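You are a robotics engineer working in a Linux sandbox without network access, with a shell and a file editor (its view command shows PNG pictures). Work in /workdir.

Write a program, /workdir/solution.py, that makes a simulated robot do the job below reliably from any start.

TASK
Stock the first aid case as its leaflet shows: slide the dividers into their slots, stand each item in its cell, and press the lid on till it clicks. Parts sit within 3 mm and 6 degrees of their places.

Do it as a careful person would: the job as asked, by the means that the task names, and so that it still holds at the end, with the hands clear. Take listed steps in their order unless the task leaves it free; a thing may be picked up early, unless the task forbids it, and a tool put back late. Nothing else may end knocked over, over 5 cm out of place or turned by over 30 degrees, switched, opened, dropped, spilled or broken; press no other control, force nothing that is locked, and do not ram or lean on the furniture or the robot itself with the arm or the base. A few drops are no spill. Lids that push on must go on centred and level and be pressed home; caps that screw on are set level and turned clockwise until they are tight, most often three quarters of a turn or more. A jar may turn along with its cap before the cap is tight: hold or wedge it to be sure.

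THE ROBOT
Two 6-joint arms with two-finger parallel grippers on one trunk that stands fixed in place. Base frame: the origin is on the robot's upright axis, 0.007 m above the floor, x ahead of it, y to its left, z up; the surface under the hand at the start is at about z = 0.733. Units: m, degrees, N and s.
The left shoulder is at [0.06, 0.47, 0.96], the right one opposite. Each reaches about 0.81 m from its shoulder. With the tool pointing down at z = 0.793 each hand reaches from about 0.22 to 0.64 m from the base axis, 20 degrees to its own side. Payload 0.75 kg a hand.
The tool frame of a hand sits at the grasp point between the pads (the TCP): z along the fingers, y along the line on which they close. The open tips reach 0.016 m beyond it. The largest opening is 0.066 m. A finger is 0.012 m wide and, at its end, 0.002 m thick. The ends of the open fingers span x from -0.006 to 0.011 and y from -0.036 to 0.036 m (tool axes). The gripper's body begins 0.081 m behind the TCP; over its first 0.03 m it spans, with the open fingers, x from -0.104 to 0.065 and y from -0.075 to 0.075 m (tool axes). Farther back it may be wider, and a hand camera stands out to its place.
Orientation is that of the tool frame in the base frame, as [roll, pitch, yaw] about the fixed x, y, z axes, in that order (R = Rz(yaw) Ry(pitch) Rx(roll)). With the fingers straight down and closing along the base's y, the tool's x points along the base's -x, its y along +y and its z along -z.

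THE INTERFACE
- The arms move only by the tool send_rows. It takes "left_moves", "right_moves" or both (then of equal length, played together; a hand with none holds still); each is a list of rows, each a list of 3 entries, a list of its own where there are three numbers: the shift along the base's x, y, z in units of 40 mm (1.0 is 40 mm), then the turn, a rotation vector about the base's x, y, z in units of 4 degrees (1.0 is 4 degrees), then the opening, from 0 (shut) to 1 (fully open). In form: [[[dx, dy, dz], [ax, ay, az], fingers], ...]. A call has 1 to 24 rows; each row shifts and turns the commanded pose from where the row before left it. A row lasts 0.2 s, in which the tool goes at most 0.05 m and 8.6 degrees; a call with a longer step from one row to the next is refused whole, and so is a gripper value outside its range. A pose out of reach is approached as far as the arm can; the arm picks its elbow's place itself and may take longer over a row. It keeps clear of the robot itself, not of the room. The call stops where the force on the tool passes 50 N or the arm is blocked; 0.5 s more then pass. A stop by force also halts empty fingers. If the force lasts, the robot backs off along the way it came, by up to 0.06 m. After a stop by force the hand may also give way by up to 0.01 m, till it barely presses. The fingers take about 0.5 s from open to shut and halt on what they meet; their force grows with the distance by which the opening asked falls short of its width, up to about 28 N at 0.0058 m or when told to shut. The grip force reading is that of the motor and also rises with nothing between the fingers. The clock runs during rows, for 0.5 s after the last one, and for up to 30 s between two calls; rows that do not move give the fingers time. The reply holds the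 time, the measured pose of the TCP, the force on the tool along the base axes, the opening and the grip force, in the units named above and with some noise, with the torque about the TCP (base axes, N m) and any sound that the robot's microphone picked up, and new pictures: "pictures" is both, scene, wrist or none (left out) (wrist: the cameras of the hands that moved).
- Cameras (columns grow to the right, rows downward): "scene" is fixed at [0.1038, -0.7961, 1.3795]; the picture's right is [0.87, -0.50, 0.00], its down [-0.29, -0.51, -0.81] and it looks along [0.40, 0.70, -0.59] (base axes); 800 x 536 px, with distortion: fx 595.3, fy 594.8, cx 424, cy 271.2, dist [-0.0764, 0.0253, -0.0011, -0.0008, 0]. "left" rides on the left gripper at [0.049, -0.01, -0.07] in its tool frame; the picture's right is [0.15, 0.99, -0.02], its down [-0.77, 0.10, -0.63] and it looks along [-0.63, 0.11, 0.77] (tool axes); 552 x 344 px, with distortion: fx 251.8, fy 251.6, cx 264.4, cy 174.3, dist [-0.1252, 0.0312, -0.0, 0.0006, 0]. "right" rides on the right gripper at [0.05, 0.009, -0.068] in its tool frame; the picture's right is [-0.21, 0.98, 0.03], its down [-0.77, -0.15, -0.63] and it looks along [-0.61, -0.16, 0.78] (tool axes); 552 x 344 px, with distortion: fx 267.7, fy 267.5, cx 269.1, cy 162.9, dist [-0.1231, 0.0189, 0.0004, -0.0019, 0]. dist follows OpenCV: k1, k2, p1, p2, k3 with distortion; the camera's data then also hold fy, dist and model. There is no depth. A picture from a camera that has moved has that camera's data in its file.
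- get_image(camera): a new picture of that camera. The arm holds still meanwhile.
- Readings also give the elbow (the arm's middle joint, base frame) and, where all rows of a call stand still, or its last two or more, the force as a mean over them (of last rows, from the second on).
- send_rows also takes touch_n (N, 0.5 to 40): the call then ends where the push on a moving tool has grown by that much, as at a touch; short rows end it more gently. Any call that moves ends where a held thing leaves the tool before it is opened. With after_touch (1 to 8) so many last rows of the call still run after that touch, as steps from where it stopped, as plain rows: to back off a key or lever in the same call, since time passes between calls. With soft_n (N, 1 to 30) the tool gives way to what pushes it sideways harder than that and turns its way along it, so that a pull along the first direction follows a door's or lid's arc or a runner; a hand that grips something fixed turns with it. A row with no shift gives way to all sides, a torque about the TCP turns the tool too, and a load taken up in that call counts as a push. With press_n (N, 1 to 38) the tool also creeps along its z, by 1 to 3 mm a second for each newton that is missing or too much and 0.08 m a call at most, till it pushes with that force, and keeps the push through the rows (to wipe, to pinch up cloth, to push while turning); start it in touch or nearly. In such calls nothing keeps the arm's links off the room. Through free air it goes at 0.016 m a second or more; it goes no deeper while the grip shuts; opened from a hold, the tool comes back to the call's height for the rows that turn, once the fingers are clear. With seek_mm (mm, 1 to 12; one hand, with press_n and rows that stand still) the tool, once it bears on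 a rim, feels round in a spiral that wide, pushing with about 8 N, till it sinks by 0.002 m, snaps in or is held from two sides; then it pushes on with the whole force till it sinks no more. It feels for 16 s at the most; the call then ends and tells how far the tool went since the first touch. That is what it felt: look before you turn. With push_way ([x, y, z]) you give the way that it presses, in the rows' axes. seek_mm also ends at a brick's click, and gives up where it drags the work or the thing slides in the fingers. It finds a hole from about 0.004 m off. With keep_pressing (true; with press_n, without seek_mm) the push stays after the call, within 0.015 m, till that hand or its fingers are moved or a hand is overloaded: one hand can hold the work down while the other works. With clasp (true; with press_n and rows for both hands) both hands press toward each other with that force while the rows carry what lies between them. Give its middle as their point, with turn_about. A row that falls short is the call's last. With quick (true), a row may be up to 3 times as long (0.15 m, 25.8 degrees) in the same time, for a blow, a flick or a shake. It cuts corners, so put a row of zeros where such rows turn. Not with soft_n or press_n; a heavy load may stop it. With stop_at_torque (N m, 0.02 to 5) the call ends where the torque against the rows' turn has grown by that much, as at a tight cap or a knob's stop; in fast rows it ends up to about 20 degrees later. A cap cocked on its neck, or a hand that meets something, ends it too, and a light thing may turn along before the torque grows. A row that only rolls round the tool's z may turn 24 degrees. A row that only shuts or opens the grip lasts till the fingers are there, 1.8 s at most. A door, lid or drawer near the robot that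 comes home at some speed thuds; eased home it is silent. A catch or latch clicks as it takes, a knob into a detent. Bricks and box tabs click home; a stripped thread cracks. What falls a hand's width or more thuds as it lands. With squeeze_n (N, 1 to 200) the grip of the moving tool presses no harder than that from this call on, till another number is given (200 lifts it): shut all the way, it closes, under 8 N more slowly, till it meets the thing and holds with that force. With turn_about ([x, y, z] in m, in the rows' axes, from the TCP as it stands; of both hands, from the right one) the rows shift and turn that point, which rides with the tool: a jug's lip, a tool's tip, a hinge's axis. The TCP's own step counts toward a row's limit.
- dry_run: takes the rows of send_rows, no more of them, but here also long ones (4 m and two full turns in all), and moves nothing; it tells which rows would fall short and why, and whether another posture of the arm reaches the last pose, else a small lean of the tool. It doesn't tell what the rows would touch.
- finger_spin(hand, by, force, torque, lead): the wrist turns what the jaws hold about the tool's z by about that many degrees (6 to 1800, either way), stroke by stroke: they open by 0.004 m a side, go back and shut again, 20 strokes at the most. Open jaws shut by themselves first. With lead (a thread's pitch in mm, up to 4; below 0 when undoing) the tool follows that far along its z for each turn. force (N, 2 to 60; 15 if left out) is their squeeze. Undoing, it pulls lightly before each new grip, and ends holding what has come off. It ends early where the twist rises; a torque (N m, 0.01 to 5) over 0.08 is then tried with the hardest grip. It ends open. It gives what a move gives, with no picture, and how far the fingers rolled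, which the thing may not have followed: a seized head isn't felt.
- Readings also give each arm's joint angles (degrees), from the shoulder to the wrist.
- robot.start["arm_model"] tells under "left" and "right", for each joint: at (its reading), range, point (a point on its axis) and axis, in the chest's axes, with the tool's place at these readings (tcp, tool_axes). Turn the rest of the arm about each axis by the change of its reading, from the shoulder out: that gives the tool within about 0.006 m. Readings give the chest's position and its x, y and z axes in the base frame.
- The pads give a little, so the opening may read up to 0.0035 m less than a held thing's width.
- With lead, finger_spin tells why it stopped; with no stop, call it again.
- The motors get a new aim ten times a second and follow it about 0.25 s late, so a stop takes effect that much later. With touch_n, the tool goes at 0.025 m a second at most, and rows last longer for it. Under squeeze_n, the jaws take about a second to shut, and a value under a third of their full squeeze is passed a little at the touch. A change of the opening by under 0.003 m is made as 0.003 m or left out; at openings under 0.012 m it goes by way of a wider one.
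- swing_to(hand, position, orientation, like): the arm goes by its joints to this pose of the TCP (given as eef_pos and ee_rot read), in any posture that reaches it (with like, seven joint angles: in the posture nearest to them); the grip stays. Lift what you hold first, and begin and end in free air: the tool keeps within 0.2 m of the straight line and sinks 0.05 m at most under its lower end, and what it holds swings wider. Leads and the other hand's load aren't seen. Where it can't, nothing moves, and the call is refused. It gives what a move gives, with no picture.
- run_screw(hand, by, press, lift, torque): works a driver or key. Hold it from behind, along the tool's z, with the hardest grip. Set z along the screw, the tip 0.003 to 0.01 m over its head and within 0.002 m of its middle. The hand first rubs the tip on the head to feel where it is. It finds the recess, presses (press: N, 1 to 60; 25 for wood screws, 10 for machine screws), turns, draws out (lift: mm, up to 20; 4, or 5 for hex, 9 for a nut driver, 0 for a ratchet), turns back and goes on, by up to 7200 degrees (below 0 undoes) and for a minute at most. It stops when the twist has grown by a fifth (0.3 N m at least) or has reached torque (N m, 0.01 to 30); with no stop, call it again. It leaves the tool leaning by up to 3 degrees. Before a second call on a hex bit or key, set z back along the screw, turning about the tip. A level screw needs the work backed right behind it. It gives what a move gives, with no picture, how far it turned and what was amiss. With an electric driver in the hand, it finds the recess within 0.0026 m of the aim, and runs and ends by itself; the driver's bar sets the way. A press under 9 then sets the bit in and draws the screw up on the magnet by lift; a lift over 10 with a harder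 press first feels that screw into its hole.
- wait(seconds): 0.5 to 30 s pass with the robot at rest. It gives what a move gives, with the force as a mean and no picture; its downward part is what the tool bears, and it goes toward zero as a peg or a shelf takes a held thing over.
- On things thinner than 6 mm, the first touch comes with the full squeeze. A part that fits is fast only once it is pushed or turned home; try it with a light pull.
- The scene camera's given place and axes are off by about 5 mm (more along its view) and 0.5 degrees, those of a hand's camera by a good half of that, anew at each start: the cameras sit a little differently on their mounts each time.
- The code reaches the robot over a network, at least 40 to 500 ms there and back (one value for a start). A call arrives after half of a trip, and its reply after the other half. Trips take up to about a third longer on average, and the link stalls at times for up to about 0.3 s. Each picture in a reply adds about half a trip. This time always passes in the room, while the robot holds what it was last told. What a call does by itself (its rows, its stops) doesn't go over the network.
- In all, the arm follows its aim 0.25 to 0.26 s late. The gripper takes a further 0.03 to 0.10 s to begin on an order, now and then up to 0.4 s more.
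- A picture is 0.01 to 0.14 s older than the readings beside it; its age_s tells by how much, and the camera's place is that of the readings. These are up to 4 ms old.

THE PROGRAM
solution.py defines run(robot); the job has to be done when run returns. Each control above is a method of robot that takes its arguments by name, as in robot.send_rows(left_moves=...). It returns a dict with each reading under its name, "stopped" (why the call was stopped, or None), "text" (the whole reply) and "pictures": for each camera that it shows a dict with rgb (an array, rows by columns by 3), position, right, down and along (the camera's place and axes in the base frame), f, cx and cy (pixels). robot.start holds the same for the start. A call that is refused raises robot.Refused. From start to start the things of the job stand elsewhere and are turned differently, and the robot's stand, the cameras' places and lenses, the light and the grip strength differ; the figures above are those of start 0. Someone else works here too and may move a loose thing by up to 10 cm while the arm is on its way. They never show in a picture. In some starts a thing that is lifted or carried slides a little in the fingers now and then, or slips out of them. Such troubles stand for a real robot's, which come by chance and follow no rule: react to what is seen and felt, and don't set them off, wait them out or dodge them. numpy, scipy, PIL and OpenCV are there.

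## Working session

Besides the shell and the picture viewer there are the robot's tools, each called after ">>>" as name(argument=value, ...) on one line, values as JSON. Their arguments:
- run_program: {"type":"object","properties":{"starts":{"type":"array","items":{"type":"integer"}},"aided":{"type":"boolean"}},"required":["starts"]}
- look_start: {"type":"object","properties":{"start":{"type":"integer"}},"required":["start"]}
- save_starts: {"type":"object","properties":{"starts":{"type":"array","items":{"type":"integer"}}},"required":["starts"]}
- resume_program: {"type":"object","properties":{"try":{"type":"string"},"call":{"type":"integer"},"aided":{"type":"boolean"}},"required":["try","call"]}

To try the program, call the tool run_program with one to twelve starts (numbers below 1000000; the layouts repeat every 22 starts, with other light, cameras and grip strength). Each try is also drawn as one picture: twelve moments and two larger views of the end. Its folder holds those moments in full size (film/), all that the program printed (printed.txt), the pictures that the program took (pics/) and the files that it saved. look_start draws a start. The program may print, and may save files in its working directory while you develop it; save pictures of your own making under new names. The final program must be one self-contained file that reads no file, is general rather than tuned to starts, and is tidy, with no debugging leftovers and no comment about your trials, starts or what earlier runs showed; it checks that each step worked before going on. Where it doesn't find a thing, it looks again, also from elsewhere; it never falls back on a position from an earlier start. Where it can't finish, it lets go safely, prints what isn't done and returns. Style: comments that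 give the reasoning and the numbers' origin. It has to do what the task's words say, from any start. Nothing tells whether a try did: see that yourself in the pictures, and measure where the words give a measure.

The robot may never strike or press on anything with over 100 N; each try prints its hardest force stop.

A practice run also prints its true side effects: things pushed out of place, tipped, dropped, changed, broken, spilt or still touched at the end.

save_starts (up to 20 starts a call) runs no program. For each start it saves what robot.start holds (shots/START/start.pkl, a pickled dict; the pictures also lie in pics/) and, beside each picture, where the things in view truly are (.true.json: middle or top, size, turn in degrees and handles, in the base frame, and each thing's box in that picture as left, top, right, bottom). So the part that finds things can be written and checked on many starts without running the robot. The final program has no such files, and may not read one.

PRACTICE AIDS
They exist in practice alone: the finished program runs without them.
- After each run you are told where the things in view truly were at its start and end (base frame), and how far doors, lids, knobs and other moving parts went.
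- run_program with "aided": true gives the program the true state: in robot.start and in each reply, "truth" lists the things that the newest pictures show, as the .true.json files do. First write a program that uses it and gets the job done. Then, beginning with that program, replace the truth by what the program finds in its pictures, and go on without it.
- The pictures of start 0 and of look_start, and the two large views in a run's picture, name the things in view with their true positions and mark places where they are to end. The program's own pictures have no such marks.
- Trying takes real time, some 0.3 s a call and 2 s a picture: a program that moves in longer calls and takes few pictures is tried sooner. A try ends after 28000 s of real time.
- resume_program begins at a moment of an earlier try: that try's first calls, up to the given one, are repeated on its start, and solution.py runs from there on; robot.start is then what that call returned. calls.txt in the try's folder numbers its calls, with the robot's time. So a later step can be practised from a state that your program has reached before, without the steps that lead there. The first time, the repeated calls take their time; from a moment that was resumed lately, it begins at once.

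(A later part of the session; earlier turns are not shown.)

```bash
cd /workdir && cat src/10_geom.py src/15_models.py
```

```text
"""Stocks the first aid case as its leaflet shows: the dividers, then the items, then the lid.

The arms are soft and their readings are some millimetres and degrees off, which is more than the parts
allow. So everything is located by matching its shape to the edges in the hands' pictures, and each fine
move is aimed from a close picture that shows the fingers, the part and its goal together.

1. Views of the case from all round calibrate each arm; then the leaflet is read and the parts are found.
2. The case is slid to where the arms reach all of its cells.
3. Each part is picked up, measured in the fingers, put in, and checked in fresh views. What has been
   moved or has slipped is searched for, and what sits badly is put in anew.
4. After a last check of all items the lid is pressed on till its click is heard.
"""

import collections
import contextlib
import copy
import functools
import itertools

import cv2
import numpy as np
from scipy import linalg, ndimage
from scipy.sparse import csgraph
from scipy.spatial import ConvexHull
from scipy.spatial.transform import Rotation

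MM = 0.001
DEG = np.pi / 180
UP = np.array([0.0, 0.0, 1.0])
OPEN = 66 * MM


class Stuck(Exception):
    """The job can't be finished."""


class Mishap(Stuck):
    """A step went wrong, but may be tried again."""


# ----------------------------------------------------------------------------
# Poses (4 x 4 matrices) and solids
# ----------------------------------------------------------------------------

def pose(place=(0, 0, 0), turn=(0, 0, 0)):
    """The pose with this origin and this rotation (a rotation vector or a matrix)."""
    out = np.eye(4)
    turn = np.asarray(turn, float)
    out[:3, :3] = turn if turn.ndim == 2 else cv2.Rodrigues(turn)[0]
    out[:3, 3] = place
    return out


def upright(x, y, z, yaw=0.0):
    return pose((x, y, z), (0, 0, yaw))


def inverse(frame):
    return pose(-frame[:3, :3].T @ frame[:3, 3], frame[:3, :3].T)


def carry(frame, points):
    """Points given in a frame, in the coordinates that the frame is given in."""
    return np.asarray(points, float) @ frame[:3, :3].T + frame[:3, 3]


def yaw_of(frame):
    return np.arctan2(frame[1, 0] - frame[0, 1], frame[0, 0] + frame[1, 1])


def tilt_of(frame):
    return np.arccos(np.clip(frame[2, 2], -1, 1))


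def wrap(angle, period=2 * np.pi):
    return (angle + period / 2) % period - period / 2


def nudged(frame, step):
    """The frame shifted by step[:3] and turned about its own origin by step[3:]."""
    return pose(frame[:3, 3] + step[:3], pose(turn=step[3:])[:3, :3] @ frame[:3, :3])


def step_to(origin, goal):
    """The step for which nudged(origin, step) is the goal."""
    turn = Rotation.from_matrix(goal[:3, :3] @ origin[:3, :3].T).as_rotvec()
    return np.r_[goal[:3, 3] - origin[:3, 3], turn]


def raised(frame, by):
    return pose((0, 0, by)) @ frame


def unit(vectors):
    return vectors / np.maximum(np.linalg.norm(vectors, axis=-1, keepdims=True), 1e-12)


def spread(shift, turn):
    return np.repeat([shift, turn], 3)


class Estimate:
    """Unknown numbers and how well they are known (a Kalman filter)."""

    def __init__(self, mean, deviations):
        self.mean, self.covariance = np.array(mean, float), np.diag(np.square(deviations))

    def loosen(self, part, deviations):
        self.covariance[part, part] += np.diag(np.square(deviations))

    def surprise(self, terms, miss, noise):
        """By how many standard deviations a measurement misses what was expected."""
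        return np.sqrt(miss @ np.linalg.solve(terms @ self.covariance @ terms.T + noise, miss))

    def update(self, terms, miss, noise):
        gain = np.linalg.solve(terms @ self.covariance @ terms.T + noise, terms @ self.covariance).T
        self.mean += gain @ miss
        kept = np.eye(len(self.mean)) - gain @ terms
        self.covariance = kept @ self.covariance @ kept.T + gain @ noise @ gain.T


class Solid:
    """A convex piece of one colour: the hull of the corners (given in mm)."""

    def __init__(self, colour, corners):
        self.colour = colour
        self.corners = np.asarray(corners, float) * MM
        self.middle = (self.corners.min(0) + self.corners.max(0)) / 2
        self.radius = np.linalg.norm(self.corners - self.middle, axis=1).max()
        hull = ConvexHull(self.corners)
        self.planes = np.unique(hull.equations.round(7), axis=0)
        ends, faces = [], []
        for i, (triangle, neighbours) in enumerate(zip(hull.simplices, hull.neighbors)):
            for k, j in enumerate(neighbours):
                if i < j and hull.equations[i, :3] @ hull.equations[j, :3] < 0.9999:
                    ends.append(self.corners[np.delete(triangle, k)])
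                    faces.append(hull.equations[[i, j]])
        self.edge_ends, self.edge_faces = np.array(ends), np.array(faces)

    def depth(self, eye, rays):
        """How far each unit ray goes till it meets the solid (inf where it misses)."""
        out = np.full(len(rays), np.inf)
        to_middle = self.middle - eye
        near = np.flatnonzero(to_middle @ to_middle - (rays @ to_middle) ** 2 < self.radius ** 2)
        if len(near):
            slope = rays[near] @ self.planes[:, :3].T + 1e-12
            reach = -(self.planes[:, :3] @ eye + self.planes[:, 3]) / slope
            enter = np.where(slope < 0, reach, 0).max(1)
            leave = np.where(slope > 0, reach, np.inf).min(1)
            out[near] = np.where(enter < leave, enter, np.inf)
        return out

    def distance(self, points):
        """A lower bound of each point's distance from the solid; below zero inside it."""
        return (points @ self.planes[:, :3].T + self.planes[:, 3]).max(1)


@functools.lru_cache(maxsize=None)
def skin_of(solids, spacing):
    """Points on the solids' surfaces, about so far apart."""
    points = [solid.corners for solid in solids]
    for solid in solids:
        for triangle in solid.corners[ConvexHull(solid.corners).simplices]:
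            steps = int(3 * np.ptp(triangle, axis=0).max() / spacing) + 1
            a, b = np.triu_indices(steps + 1)
            points.append(np.c_[a, b - a, steps - b] @ triangle / steps)
    points = np.concatenate(points)
    return points[np.unique(np.round(points / spacing), axis=0, return_index=True)[1]]


def block(colour, xs, ys, zs):
    return Solid(colour, list(itertools.product(xs, ys, zs)))


def bevelled(colour, xs, ys, zs, bevel):
    corners = np.array(list(itertools.product(xs, ys, zs)))
    inward = np.sign(corners.mean(0) - corners) * bevel
    return Solid(colour, np.concatenate([corners + inward * (1 - axis) for axis in np.eye(3)]))


def drum(colour, *rings):
    """A round solid about z through the rings (diameter, height)."""
    angles = np.arange(32) * np.pi / 16
    return Solid(colour, [(d / 2 * np.cos(a), d / 2 * np.sin(a), z) for d, z in rings for a in angles])


def span(size):
    return -size / 2, size / 2


class Thing:
    """Solids that move as one, and where they are believed to be."""

    def __init__(self, name, solids, frame=None):
        self.name, self.solids, self.frame = name, tuple(solids), frame
        self.corners = np.concatenate([solid.corners for solid in solids])
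        self.edge_ends = np.concatenate([solid.edge_ends for solid in solids])
        self.edge_faces = np.concatenate([solid.edge_faces for solid in solids])
        self.size = np.ptp(self.corners, axis=0)
        self.colour = solids[0].colour
        self.sign = self        # the shape by which it is spotted from above

    def at(self, frame):
        twin = copy.copy(self)
        twin.frame = frame
        return twin

    @property
    def place(self):
        return self.frame[:3, 3]

    @property
    def middle(self):
        return carry(self.frame, self.corners.min(0) + self.size / 2)

    @property
    def inner_points(self):
        """Points spread through the parts that have the thing's main colour."""
        points = self.corners.min(0) + self.size * np.random.default_rng(0).random((1500, 3))
        inside = [solid.distance(points) < 0 for solid in self.solids if solid.colour == self.colour]
        return carry(self.frame, points[np.any(inside, 0)])

    def outline(self, eye):
        """The ends of the edges that can show from the eye: silhouettes and creases."""
        normals = self.edge_faces[..., :3]
        facing = normals @ carry(inverse(self.frame), eye) + self.edge_faces[..., 3] > 0
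        sharp = np.sum(normals[:, 0] * normals[:, 1], 1) < 0.6
        return carry(self.frame, self.edge_ends[(facing[:, 0] != facing[:, 1]) | (facing[:, 0] & sharp)])

    def distance(self, points):
        local = carry(inverse(self.frame), points)
        return np.min([solid.distance(local) for solid in self.solids], axis=0)


def cast(things, eye, rays):
    """How far each ray goes till it meets one of the things, and the colour there ('' for none)."""
    depths, colours = np.full(len(rays), np.inf), np.full(len(rays), '', 'U8')
    for thing in things:
        local_eye, local_rays = carry(inverse(thing.frame), eye), rays @ thing.frame[:3, :3]
        for solid in thing.solids:
            depth = solid.depth(local_eye, local_rays)
            nearer = depth < depths
            depths[nearer], colours[nearer] = depth[nearer], solid.colour
    return depths, colours


# ----------------------------------------------------------------------------
# The hand and the kit. Sizes are in mm, as measured on them with the hands' cameras.
# Each part's origin is in the middle of its foot.
# ----------------------------------------------------------------------------

DOWN = np.diag([-1.0, 1.0, -1.0])       # fingers down, the hand's camera toward the robot
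TIP = np.array([3.5, 0, 16]) * MM       # the middle of the fingers' ends, in the tool's frame
# The gripper's rail, motor and spare bracket, each with some 4 mm added for safety.
HAND = (block('hidden', span(76), span(158), (-115, -77)), block('hidden', span(68), span(76), (-230, -115)),
        block('hidden', (-108, -34), span(52), (-144, -86)))
CAMERA = (block('hidden', span(28), span(26), (-24, 2)),)      # in its own frame
DECK = Thing('deck', [block('hidden', (0, 180), span(1400), (0, 835))], np.eye(4))      # that the arms stand on


def hand_pose(place, heading, lean=0.0, sideways=0.0):
    """The tool pointing down, its tip swung by `lean` toward `heading`; it closes across that."""
    turn = pose(turn=(0, 0, heading)) @ pose(turn=(sideways, 0, 0)) @ pose(turn=(0, -lean, 0))
    return pose(place, turn[:3, :3] @ DOWN)


def lean_of(tools):
    return np.arctan2(-tools[..., 2, 0], -tools[..., 2, 2])


@functools.lru_cache(maxsize=None)
def make_fingers(gap):
    """In the tool's frame. The fingers are wedges, and only their tips close on each other."""
    wedge = [(x, y, 16) for x in (-1.3, 8.4) for y in (0, 2.2)]
    wedge += [(x, y, -40) for x in (-21.1, 19.9) for y in (5.4, 25.8)]
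    root = [(x, y, -40) for x in (-21.1, 21) for y in (5.4, 26)]
    root += [(x, y, z) for x in (-27, 29) for y in (6, 29) for z in (-47, -81)]
    return Thing('fingers', [Solid(colour, [(x, side * (gap / 2 + y), z) for x, y, z in corners])
                             for side in (-1, 1) for colour, corners in (('finger', wedge), ('hidden', root))])


PLAY = 11 * MM      # by which the fingers are wider apart than what they go round


class Part(Thing):
    """A thing to be handled, with all poses of the tool (`grips`, in its frame) that can hold it.

    A hold is the place that the fingers' ends pass by `depth`, the hand's heading (degrees), the
    width there, and how much less it is liked than the best. The hand may lean in each, also
    `sideways`. `turns` are the rotations that leave the part looking the same, and `falls` the
    axes about which it can topple. It is held with `squeeze` newtons at most, and weighs about `weight`.
    """

    def __init__(self, name, solids, holds, sideways=(0,), depth=0, turns=2, falls='', squeeze=200, weight=0.3):
        super().__init__(name, solids)
        self.kind = self.squeezed = self
        self.squeeze, self.weight = squeeze, weight
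        self.give = 0.0         # by how much it is narrower in the fingers
        self.turns = np.array([upright(0, 0, 0, 2 * np.pi * k / turns) for k in range(turns)])
        self.rests = [np.eye(4)]
        for axis in falls:
            turn = pose(turn=np.eye(3)['xy'.index(axis)] * 90 * DEG)
            corners = carry(turn, self.corners)
            self.rests.append(pose(-corners.min(0) - np.ptp(corners, axis=0) * [0.5, 0.5, 0]) @ turn)
        ways = np.array([(*place, *rest, lean, side) for place, *rest in holds
                         for lean in range(-140, 141, 5) for side in sideways])
        self.grips = np.array([hand_pose(way[:3] * MM, *way[[3, 6, 7]] * DEG) for way in ways])
        self.grips = self.grips @ pose(depth * MM * UP - TIP)
        self.widths, self.drawbacks = ways[:, 4] * MM, ways[:, 5]
        # Fingers that lean sideways need more room on their way down.
        self.openings = self.widths + PLAY + 3 * depth * MM * np.abs(ways[:, 7] * DEG)
        self.plain = (ways[:, 5] == 0) & np.isin(ways[:, 6], (0, 15, 25, 35, 40, 45, 50)) & (ways[:, 7] % 10 == 0)

    @property
    def soft(self):
        return self.kind.give > 0


PITCH, UNITS = 25, 10           # each row of the case is ten units long, with slots between them
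ROW = 35.1                      # from the spine's middle to a row's
FLOOR, RIM = 6, 36              # heights in the case
FAR, NEAR = 1, -1               # the rows; the near one lies along the wall with the label


def make_case():
    """x runs to the right and y away from the label; grey ribs with chamfers form the slots."""
    length, width = 249.6, 128.2    # inside
    solids = [block('white', span(length), span(width), (2.6, FLOOR))]
    holds = [((side * 128.3, y, 21), 90, 7, 1.5) for side in (-1, 1) for y in (-45, -25, 25)]       # end walls
    for k in range(UNITS):
        left, right = (k - UNITS / 2) * PITCH + np.array([1.85, PITCH - 1.85])
        profile = [(x, z) for x in (left, right) for z in (FLOOR, RIM - 3)]
        profile += [(left + 1.6, RIM), (right - 1.6, RIM)]
        for ys in (span(20), (width / 2 - 4.4, width / 2), (-width / 2, 4.4 - width / 2)):
            solids.append(Solid('rib', [(x, y, z) for y in ys for x, z in profile]))
        if k:
            solids.append(block('white', (left - 5.3, left + 1.6), span(12.2), (FLOOR, RIM)))
        holds.append((((left + right) / 2, 0, 18), 0, 20, abs(k - 4.5) / 4))                    # spine
    for side in (-1, 1):
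        for out, zs in ((np.array([0, 2.5]), (2.6, RIM)), (np.array([2.5, 7]), (26.6, 27.2))):  # wall, flange
            solids.append(block('white', span(length + 2 * out[1]), side * (width / 2 + out), zs))
            solids.append(block('white', side * (length / 2 + out), span(width + 2 * out[0]), zs))
    return Part('case', solids, holds)


def carton(name, colour, length, height):
    """Held above the case's rim and its own middle, gently enough for card; a thin one also by its faces."""
    holds = [((0, 0, 37), 0, 43.6, 0), ((0, 0, height - 12), 0, 43.6, 0.4)]
    holds += [((0, 0, 49), 90, length, 0.6)] * (length < 20)
    solids = [block(shade, span(length), span(43.6), np.multiply(zs, height))
              for shade, zs in ((colour, (0.3, 1)), ('label', (0.1, 0.3)), (colour, (0, 0.1)))]
    return Part(name, solids, holds, (-15, -7, 0, 7, 15), falls='xy', squeeze=5)


def round_item(name, colour, width, band, top, *cap, squeeze=7):
    """The label has a white `band` between these heights; `top` gives the body's upper rings."""
    solids = [drum(colour, (width, band[1]), *top), drum('label', (width, band[0]), (width, band[1])),
              drum(colour, (width - 8 * bool(cap), 0), (width - 3 * bool(cap), band[0])), *cap]
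    holds = [((0, 0, 37), 0, width, 0), ((0, 0, 43), 0, width, 0.4)]
    return Part(name, solids, holds, turns=24, falls='y', squeeze=squeeze)


def make_bandage():
    """The roll is so soft that even the lightest grip leaves it dented, with an oval top to go by."""
    roll = round_item('elastic bandage', 'beige', 41.6, (20.3, 34.8), [(41.6, 55)], squeeze=1.1)
    ends = drum('beige', (28, 42), (28, 54)).corners / MM
    top = np.r_[ends - (6.3, 0, 0), ends + (6.3, 0, 0)]
    foot = np.r_[top[top[:, 2] < 43], drum('beige', (41.6, 0), (41.6, 10)).corners / MM]
    roll.give, roll.squeezed = 19 * MM, copy.copy(roll)
    Thing.__init__(roll.squeezed, roll.name, [Solid('beige', top), Solid('hidden', foot)])
    roll.squeezed.turns = DIVIDER.turns
    return roll


def make_tray(xs, ys):
    return Thing('tray', [block('white', xs, ys, (6, 8))])


CASE = make_case()
DIVIDER = Part('divider', [block('orange', span(2.9), span(57), (0, 28.6)),
                           block('orange', span(2.9), span(25.4), (28.6, 43.7))],
               [((0, 0, 30), 90, 2.9, 0), ((0, 0, 36), 90, 2.9, 0.4), ((0, 0, 37), 0, 25.4, 4)],
               falls='y', weight=0.05)
ITEMS = [
    carton('exam glove box', 'purple', 65.6, 62),
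    carton('gauze pad box', 'green', 65.6, 58),
    carton('bandage strip box', 'red', 16.7, 66),
    carton('alcohol wipe box', 'yellow', 16.7, 60),
    round_item('burn gel jar', 'pink', 42.3, (6, 14), [(42.3, 40), (41, 42)], drum('pink', (41.8, 42), (41.8, 55.7))),
    round_item('cotton ball jar', 'grey', 42.3, (6, 14), [(42.3, 41), (41, 43)],
               drum('grey', (41.8, 43), (41.8, 55.7))),
    make_bandage(),
    round_item('cold spray can', 'teal', 40, (6.5, 16.8), [(40, 49), (37, 53)], drum('teal', (38, 53), (38, 72.2))),
    round_item('eye wash bottle', 'blue', 39.6, (5.5, 15.6), [(39.6, 45.6), (33.6, 50.2)],
               drum('blue', (25.6, 50.2), (25.6, 67.9))),
    round_item('iodine bottle', 'brown', 38.6, (6.1, 16.3), [(38.6, 46.8), (34, 52.6)],
               drum('black', (23.7, 52.6), (23.7, 69.9))),
]
LID = Part('lid', [bevelled('green', span(99.6), span(15.5), (75.2, 86.5), 1.7)]
           + [bevelled('green', (side * 39, side * 49.8), span(15.5), (56.7, 78.2), 1.7) for side in (-1, 1)]
           + [block('clear', span(262.7), span(140), (0, 58.4))],
           [((0, 0, 80), 0, 15.5, 0)], range(-30, 31, 10), depth=12, weight=2.5)
LID.sign = Thing('lid', LID.solids[:3])
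LID_SEAT = pose((0, 0, 27 * MM))     # on the case's flange
TRAY_FLOOR = 4 * MM
TRAYS = {'left': make_tray(span(284), span(254)), 'right': make_tray(span(290), span(318))}     # roughly

SHEET = pose(turn=(60 * DEG, 0, 0))     # the leaflet leans back; y runs up the sheet
PANEL = SHEET @ pose((134.5 * MM, 64.3 * MM, 0))     # its drawing of the stocked case from above
PANEL_SCALE = 0.464
LEAFLET = Thing('leaflet', [Solid(colour, carry(SHEET, list(itertools.product(*sides)))) for colour, *sides in (
    ('white', span(421.4), (0, 301), (-1, 0)), ('rib', (73.3, 195.8), (31.4, 97.2), (0, 0.1)))])
LEAFLET.sign = Thing('leaflet', [block('white', span(421), (0, 24), (0, 6))])
# Till they have been seen, things may stand anywhere round the case, and the leaflet behind it.
UNSEEN = Thing('unseen', [block('hidden', span(1400), span(700), (0, 95)),
                          Solid('hidden', [(x, y, z) for x in span(560) for y, z in ((100, 0), (250, 270), (400, 0))])])
# The items' colours in print, over the mean red, green and blue of the whole drawing.
INKS = {'purple': (1.14, 0.99, 1.31), 'green': (0.92, 1.20, 0.96), 'red': (1.26, 0.76, 0.69),
        'yellow': (1.33, 1.25, 0.70), 'pink': (1.36, 1.05, 1.21), 'grey': (0.99, 1.00, 1.04),
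        'beige': (0.94, 0.88, 0.78), 'teal': (0.61, 1.09, 1.14), 'blue': (0.62, 0.82, 1.14),
        'brown': (0.77, 0.70, 0.67)}
```

```bash
cd /workdir && cat src/30_arm.py src/40_case.py
```

```text
# ----------------------------------------------------------------------------
# The arms
# ----------------------------------------------------------------------------

# The ranges in the robot's arm model, a little less for the lead against friction; neither the elbow
# nor the wrist gets straight. Plans keep a reserve for corrections; the elbow's is 15 mm of reach.
JOINT_LIMITS = np.array([[-122, 122], [-60, 80.5], [10, 165], [-154, 154], [7, 123], [-169, 169]]) * DEG
RESERVE = np.array([2, 2.5, 17, 4, 4, 5]) * DEG
SOFTNESS = np.array([0.15, 0.2, 0.17, 0.3, 0.3, 0]) * DEG     # by how much a joint gives at least for each N m
EASY_LEVER = 0.51       # up to this the shoulder's motor bears the lid with ease


class Chain:
    """An arm's six joints, with all angles zero when it points straight up."""

    def __init__(self, start, side):
        model = start['arm_model'][side]
        shoulder, elbow, wrist = np.array(model['point'])[[1, 3, 5]]
        self.lengths = np.linalg.norm(np.diff([shoulder, elbow, wrist, model['tcp']], axis=0), axis=1)
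        self.shoulder = shoulder + start['chest position']

    def forward(self, angles):
        """The tool's pose at these joint angles, and its Jacobian."""
        upper, fore, hand = self.lengths
        tool, points, axes = pose(self.shoulder), [], []
        for angle, axis, length in zip(angles, (2, 1, 1, 2, 1, 2), (0, upper, fore, 0, hand, 0)):
            points.append(tool[:3, 3])
            axes.append(tool[:3, axis])
            tool = tool @ pose(turn=np.eye(3)[axis] * angle) @ pose((0, 0, length))
        return tool, np.c_[np.cross(axes, tool[:3, 3] - points), axes].T

    def wrist(self, tools):
        """The wrist's centre, from the shoulder."""
        return tools[..., :3, 3] - self.lengths[2] * tools[..., :3, 2] - self.shoulder

    def lever(self, tools):
        """How far out from the shoulder the hand's weight hangs."""
        return np.linalg.norm(tools[..., :2, :] @ [0, 0, -0.15, 1] - self.shoulder[:2], axis=-1)

    def angles(self, tools):
        """The joint angles, elbow up, for one pose of the tool or many."""
        upper, fore, _ = self.lengths
        x, y, z = np.moveaxis(self.wrist(tools), -1, 0)
        bend = np.arccos(np.clip((x * x + y * y + z * z - upper ** 2 - fore ** 2) / (2 * upper * fore), -1, 1))
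        swing = np.arctan2(y, x)
        lift = np.arctan2(np.hypot(x, y), z) - np.arctan2(fore * np.sin(bend), upper + fore * np.cos(bend))
        forearm = Rotation.from_euler('ZY', np.stack([swing, lift + bend], -1).reshape(-1, 2))
        rest = forearm.inv().as_matrix().reshape(tools[..., :3, :3].shape) @ tools[..., :3, :3]
        return np.stack([swing, lift, bend, np.arctan2(rest[..., 1, 2], rest[..., 0, 2]),
                         np.arccos(np.clip(rest[..., 2, 2], -1, 1)),
                         np.arctan2(rest[..., 2, 1], -rest[..., 2, 0])], -1)

    def slack(self, tools):
        """The angle that the most strained joint has to spare beyond its reserve."""
        angles = self.angles(tools)
        return (np.minimum(angles - JOINT_LIMITS[:, 0], JOINT_LIMITS[:, 1] - angles) - RESERVE).min(-1)

    def reaches(self, tool):
        angles = self.angles(tool)
        return np.all(angles == np.clip(angles, *JOINT_LIMITS.T))

    def within_reach(self, tool):
        """The pose drawn level toward the shoulder as far as the arm's length asks."""
        wrist = self.wrist(tool)
        reach = np.sqrt((self.lengths[:2].sum() * np.cos(JOINT_LIMITS[2, 0] / 2)) ** 2 - wrist[2] ** 2)
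        return pose(wrist * [1, 1, 0] * min(0, reach / np.hypot(*wrist[:2]) - 1)) @ tool

    def line(self, origin, goal, pace):
        """Poses that take the tool along a straight line, eased at both ends.

        It turns as the joints would take it, so that none of them runs into its stop, and it never sinks fast.
        """
        first, last = self.angles(origin), self.angles(goal)
        way = goal[:3, 3] - origin[:3, 3]
        steps = int(np.ceil(max(1, np.linalg.norm(way) / pace, -way[2] / 0.016, np.abs(last - first).max() / (8 * DEG),
                                np.linalg.norm(step_to(origin, goal)[3:]) / (200 * DEG * pace))))
        return [self.within_reach(pose(origin[:3, 3] + share * way,
                                       self.forward(first + share * (last - first))[0][:3, :3]))
                for share in np.cumsum([0.5] + [1] * (steps - 1) + [0.5]) / steps]


class Drive:
    """Sends an arm along poses, leading each joint by what friction and weight hold it back.

    That lag is learned from every free move, as the sum of: the offset between the robot's
    commanded pose and the one kept here (6), a dead band in each joint (6), a dead band that
    grows with the joint's load (6), a sag that does so (6), and what a held weight (1) adds to these.
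    """

    def __init__(self, robot, side):
        self.robot, self.side, self.chain = robot, side, Chain(robot.start, side)
        self.heard = ''
        self.read(robot.start)
        self.command, self.opening, self.way = self.reading, OPEN, np.zeros(6)
        self.lag = Estimate(
            np.r_[0, 0, -4 * MM, DEG * np.array([0, .7, 0, .12, .35, .22, .12, .1, .15,
                                                 0, .6, .4, 0, 0, 0, 0, 1.8, 1.6, 0, 0, 0]), 0],
            np.r_[[3 * MM] * 3, DEG * np.repeat([.5, .08, .3, .4], [3, 6, 6, 6]), 0])

    def read(self, reply):
        turn = Rotation.from_euler('xyz', reply[f'{self.side}_ee_rot'], degrees=True)
        self.reply, self.gap = reply, reply[f'{self.side}_finger_gap']
        self.reading = pose(reply[f'{self.side}_eef_pos'], turn.as_matrix())
        self.angles = self.chain.angles(self.reading)
        self.force = np.array(reply[f'{self.side}_force'])
        self.heard += str(reply.get('heard') or '')

    def lead(self, angles):
        """The command that brings the arm to these angles, and how it changes with the lag's numbers."""
        tool, jacobian = self.chain.forward(angles)
        lever = jacobian.T @ np.r_[UP, np.cross(-0.15 * tool[:3, 2], UP)]    # of the hand's weight
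        laden = (lever + 0.27 * self.way * np.abs(lever)) * 0.45 * DEG       # for each newton
        joints = np.c_[np.diag(self.way), np.diag(self.way * np.abs(lever)), np.diag(lever), laden]
        shift, turn, lags = np.split(self.lag.mean, [3, 6])
        return (pose(shift) @ self.chain.forward(angles + joints @ lags)[0] @ pose(turn=turn),
                np.c_[linalg.block_diag(np.eye(3), tool[:3, :3]), jacobian @ joints])

    def play(self, path, free=True, stride=0.048, **options):
        """Runs through these joint angles, by `stride` a row at most. False if it doesn't get through.

        A move that isn't `free` may meet something, so nothing is learned from it.
        """
        before = angles = self.angles
        steps = []
        for wanted in np.clip(np.reshape(path, (-1, 6)), *JOINT_LIMITS.T):
            self.way = np.clip(self.way + (wanted - angles) / (0.03 * DEG), -1, 1)
            angles = wanted
            command = self.lead(wanted)[0]
            step, self.command = step_to(self.command, command), command
            parts = 1 + int(max(np.linalg.norm(step[:3]) / stride, np.linalg.norm(step[3:]) / (8.3 * DEG)))
            steps += [step / parts] * parts
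        # A last row at rest lets the arm arrive before the picture is taken.
        rows = [[(step[:3] / 0.04).tolist(), (step[3:] / (4 * DEG)).tolist(), self.opening / OPEN]
                for step in steps + [np.zeros(6)]]
        pictures = options.pop('pictures', 'none')
        while rows:
            batch, rows = rows[:24], rows[24:]
            try:
                self.read(self.robot.send_rows(**{f'{self.side}_moves': batch}, **options,
                                               pictures='none' if rows else pictures))
            except self.robot.Refused as refusal:
                raise Stuck(f'the robot refused a move ({refusal})') from None
            if self.reply['stopped'] or 'out of reach' in self.reply['text']:
                note('SHORT', self.angles / DEG, self.reply['text'].partition('out of reach')[2][35:110])  #DEV
                self.rebase()
                return False
        if free:
            self.learn(moved=((self.angles - before) * self.way > 0.06 * DEG)
                       | (np.abs(self.angles - before) > 3 * DEG))
        return True

    def learn(self, moved):
        """Each call ends some 0.6 mm and 0.2 degrees off; a joint that stuck tells little."""
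        command, terms = self.lead(self.angles)
        sticking = self.chain.forward(self.angles)[1] * np.where(moved, 0.1, [.15, .8, .4, .2, .2, .2]) * DEG
        noise = np.diag(spread(0.6 * MM, 0.2 * DEG) ** 2) + sticking @ sticking.T
        miss = step_to(command, self.command)
        self.lag.loosen(slice(0, 6), spread(0.1 * MM, 0.02 * DEG))
        if self.lag.surprise(terms, miss, noise) > 9: note('LAG %.0f' % self.lag.surprise(terms, miss, noise), mmdeg(miss), self.angles / DEG)  #DEV
        if self.lag.surprise(terms, miss, noise) > 12:      # not friction: the commanded pose has jumped
            self.lag.loosen(slice(0, 6), spread(3 * MM, 0.7 * DEG))
        else:
            self.lag.update(terms, miss, noise)

    def bear(self, weight):
        """Expects a load of very roughly so many newtons from now on."""
        self.lag.covariance[-1] = self.lag.covariance[:, -1] = 0
        self.lag.mean[-1], self.lag.covariance[-1, -1] = weight, weight ** 2

    def rebase(self):
        """After a stop the robot's commanded pose is the measured one."""
        self.command = self.reading
        self.lag.loosen(slice(0, 6), spread(5 * MM, 1 * DEG))


class Arm(Drive):
    """An arm in true poses: its joints' zeros and its camera's mount are found from the pictures."""

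    def __init__(self, robot, side):
        super().__init__(robot, side)
        self.sign = 1 if side == 'left' else -1
        self.zeros, self.white, self.mount = np.zeros(6), np.ones(3), None
        self.held = None                        # the part in the fingers, in the tool's frame
        self.tried = []                         # poses in which it has tried to hold the present part
        self.ajar, self.clamp = OPEN, 0.0       # the fingers' gap before the last grip, and after it
        if robot.start['t'] > .5: return  #DEV
        self.view()

    def true_pose(self, angles):
        return self.chain.forward(angles + self.zeros)[0]

    @property
    def tool(self):
        return self.true_pose(self.angles)

    @property
    def home(self):
        """High and aside; what the hand holds stays upright."""
        return hand_pose((0.30, self.sign * 0.48, 1.05), 0, lean_of(self.tool) if self.held else -22 * DEG)

    def move(self, *goals, pace=0.035, **options):
        """Goes through the poses in straight lines, by `pace` a row. False if the robot stopped it."""
        legs = [self.chain.line(*ends, pace) for ends in zip((self.tool, *goals), goals)]
        moved = self.play(self.chain.angles(np.concatenate(legs)) - self.zeros, **options)
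        if self.held and not moved:
            self.grip(self.held.squeeze)
        if self.held and self.gap < 0.5 * self.clamp:
            name, self.held = self.held.name, None
            self.bear(0)
            raise Mishap(f'the {name} has slipped from the fingers')
        return moved

    def cross(self, *goals, **options):
        """A move through free air, where only a stalled shoulder should stop the arm."""
        if not self.move(*goals, **options):
            self.draw_in()
            raise Mishap(f'the {self.side} arm was stopped on its way')

    def miss(self, goal):
        """How far the fingers' ends are from where the pose has them: across, and upward."""
        x, y, z = carry(self.tool, TIP) - carry(goal, TIP)
        return np.array([np.hypot(x, y), z])

    def feel(self, goal, pace=0.008, **options):
        """A move that may meet something; the soft arm then stays behind, and the answer is False."""
        moved = self.move(goal, pace=pace, free=False, **options)
        note('      feel', mmdeg(step_to(goal, self.tool)))  #DEV
        return moved and np.all(self.miss(goal) < 6 * MM)

    def settle(self, goal, across, upward=3 * MM, free=True):
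        """Where the arm has stopped too far off it takes new run-ups, since friction holds the joints."""
        for _ in range(4):
            if np.all(np.abs(self.miss(goal)) < (across, upward)) or not self.chain.reaches(goal):
                break
            self.move(raised(goal, 8 * MM), goal, pace=0.008, free=free)
            note('      settle', mmdeg(step_to(goal, self.tool)))  #DEV

    def centre(self, goal, within):
        """Brings the fingers to rest on both sides of the pose, so that they won't push what they close on.

        The command jitters by half a mm from call to call, but friction holds a relaxed arm still.
        """
        for leeway in np.linspace(1, 2, 7):
            self.relax()
            note('      centre', mmdeg(step_to(goal, self.tool)), '%.1f' % (carry(inverse(goal) @ self.tool, TIP)[1] / MM))  #DEV
            if abs(carry(inverse(goal) @ self.tool, TIP)[1]) < leeway * within:
                break
            self.move(raised(goal, 8 * MM), goal, pace=0.008)

    def draw_in(self):
        """Far out, a heavy load can stall the shoulder. So the arm folds slowly, if need be wrist first."""
        for _ in range(5):
            before = self.angles
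            if self.chain.lever(self.tool) < EASY_LEVER:
                return
            self.play(before + np.array([0, -7, 7, 0, 0, 0]) * DEG, free=False, stride=5 * MM)
            note('   draw in', self.angles / DEG, self.force, '%.3f' % self.chain.lever(self.tool))  #DEV
            if self.angles[1] > before[1] - 3 * DEG:
                self.play(self.angles + np.array([0, 0, -4, 0, 12, 0]) * DEG, free=False, stride=5 * MM)

    def press(self, forces, until):
        """Pushes straight down with each of these forces in turn, till the condition holds."""
        angles, borne = self.angles.copy(), np.zeros(3)
        for force in forces:
            angles += SOFTNESS * (self.chain.forward(self.angles)[1][:3].T @ (borne - force * UP))
            if until() or not self.play(angles, free=False, stride=4 * MM):
                break
            borne = self.force * [0.6, 0.6, 1]      # sideways, much of the reading is friction
            note('   press', force, self.force, self.tool[:3, 3] / MM)  #DEV
        self.relax()

    def relax(self):
        """Takes off the push, so that the arm doesn't spring on when it lets go."""
        self.way = np.zeros(6)
        self.play(self.angles, free=False, stride=0.01)

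    def grip(self, squeeze):
        """Under a light squeeze the fingers creep, so this waits till they stand."""
        self.ajar, self.opening, before = self.opening or self.ajar, 0.0, np.inf
        while before - self.gap > 1.5 * MM:
            before = self.gap
            self.play([], free=False, squeeze_n=squeeze)

    def release(self):
        """Opens as far as before the grip."""
        if self.held: note('   weight %.2f' % self.lag.mean[-1])  #DEV
        self.held, self.opening = None, self.opening or self.ajar
        self.bear(0)
        self.play([], free=False)

    @property
    def clicked(self):
        return 'snap' in self.heard or 'click' in self.heard

    def skin(self, *gaps, load=True):
        """Points on the hand, on its fingers at each of these gaps, and on its load."""
        wedge, root = make_fingers(0).solids[2:]
        finger = np.r_[skin_of((wedge,), 3 * MM), skin_of((root,), 7 * MM)]
        points = [(finger + [0, gap / 2, 0]) * [1, side, 1] for gap in gaps for side in (-1, 1)]
        points += [skin_of(HAND, 12 * MM), carry(self.mount, skin_of(CAMERA, 6 * MM))]
        if self.held and load:
            points.append(carry(self.held.frame, skin_of(self.held.solids, 10 * MM)))
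        return np.concatenate(points)

    def view(self):
        """The picture that came with the last reply."""
        picture = self.reply['pictures'][self.side]
        if self.mount is None:
            axes = Rotation.from_matrix(np.transpose([picture[axis] for axis in ('right', 'down', 'along')]))
            self.mount = inverse(self.reading) @ pose(picture['position'], axes.as_matrix())
        self.last_view = View(self, picture)
        return self.last_view

    def find_mount(self, views):
        """Corrects the camera's given place, some mm off, by where it sees the open fingers."""
        for view in views:
            view.refresh(tool=np.eye(4))
        guesses = [views[0].fingers.at(pose((x * MM, 0, z * MM))) for x in (-2, 2) for z in (-3, 3)]
        freedom = np.diag(spread(5 * MM, 0.2 * DEG))
        fit = max((Fit(guess, views, (), freedom, (24, 24, 12, 6, 3, 2)) for guess in guesses),
                  key=lambda fit: fit.support)
        if fit.support > 0.7:
            self.mount = inverse(fit.thing.frame) @ self.mount
        for view in views:
            view.refresh()
        return fit.support > 0.7


# ----------------------------------------------------------------------------
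# The case, which also serves as the target that both arms are calibrated on
# ----------------------------------------------------------------------------

JOLTED = np.diag([5 * MM, 5 * MM, 4 * MM, 0.8 * DEG, 0.8 * DEG, 2 * DEG])


class CaseTracker:
    """Where the case is, and the zeros of the twelve joints that make all views of it agree.

    The case stands level, so it also gives the true vertical and the table's height.
    """

    def __init__(self, arms):
        self.arms = arms
        self.seated = {}        # for each seat that is filled, the part as it sits in the case
        zeros = np.tile([1, 1, 1.2, 2.2, 2.2, 2.2], 2) * DEG
        self.estimate = Estimate(np.r_[np.zeros(12), 0.5, 0.08, 0.74, -90 * DEG], np.r_[zeros, 1, 1, 8 * MM, 1])
        self.publish()

    @property
    def table(self):
        return self.estimate.mean[14]

    def publish(self):
        self.case = CASE.at(upright(*self.estimate.mean[12:]))
        for arm, zeros in zip(self.arms, self.estimate.mean[:12].reshape(2, 6)):
            arm.zeros = zeros.copy()

    def doubt(self, shift, turn, frame=None):
        """The case may have been moved by so much, from where it was or from this pose."""
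        if frame is not None:
            self.estimate.mean[[12, 13, 15]] = *frame[:2, 3], yaw_of(frame)
        self.estimate.loosen(slice(12, 16), [shift, shift, 0, turn])
        self.publish()

    def contents(self, frame):
        return [part.at(frame @ part.frame) for part in self.seated.values()]

    def fit(self, view, frame, others, reaches=(3, 2)):
        return Fit(CASE.at(frame), [view], [*others, *self.contents(frame)], ANYHOW, reaches)

    def match(self, view, frame, others, margin=0.005):
        """The best fit near this pose. The ribs repeat, so one unit to either side is tried too."""
        frame = best_fit(CASE.at(frame), [view], [*others, *self.contents(frame)], JOLTED).thing.frame
        fit = self.fit(view, frame, others)
        while True:
            beside = [self.fit(view, fit.thing.frame @ pose((side * PITCH * MM, 0, 0)), others) for side in (-1, 1)]
            best = max(beside, key=lambda fit: fit.quality)
            if best.quality < fit.quality + margin:
                return fit
            fit = best

    def search(self, view, half_width, others):
        """The best fits so far around; an arm not yet calibrated sees the case higher or lower."""
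        scan, yaws = Scan([view], self.case.place, half_width), yaw_of(self.case.frame) + np.arange(-60, 61, 3) * DEG
        guesses = [guess.frame for height in self.table + np.array([-14, 0, 14]) * MM
                   for guess in scan.candidates(CASE.at(pose((0, 0, height))), yaws, 3)]
        fits = sorted((self.fit(view, guess, others, (6, 4, 2)) for guess in guesses),
                      key=lambda fit: fit.quality * fit.count ** 0.5)
        return [self.match(view, fit.thing.frame, others) for fit in fits[-2:] if fit.count > 80]

    def absorb(self, view, fit):
        """Takes in a sighting, unless it has the case off the table or tilted."""
        tool, jacobian = view.arm.chain.forward(view.angles + view.arm.zeros)
        lever = np.eye(6)
        lever[:3, 3:] = np.cross(np.eye(3), fit.thing.place - tool[:3, 3]).T
        terms = np.zeros((6, 16))
        first = 6 * self.arms.index(view.arm)
        terms[:, first:first + 6] = -lever @ jacobian
        terms[[0, 1, 2, 5], [12, 13, 14, 15]] = 1
        noise = fit.covariance + lever @ np.diag(spread(0.5 * MM, 0.15 * DEG) ** 2) @ lever.T
        miss = step_to(self.case.frame, fit.thing.frame)
        note('   surprise %.1f' % self.estimate.surprise(terms, miss, noise))  #DEV
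        if self.estimate.surprise(terms, miss, noise) > 6:      # it has been moved
            self.doubt(0.05, 20 * DEG)
        if self.estimate.surprise(terms, miss, noise) > 14:
            return False
        self.estimate.update(terms, miss, noise)
        self.publish()
        view.refresh()
        return True
```

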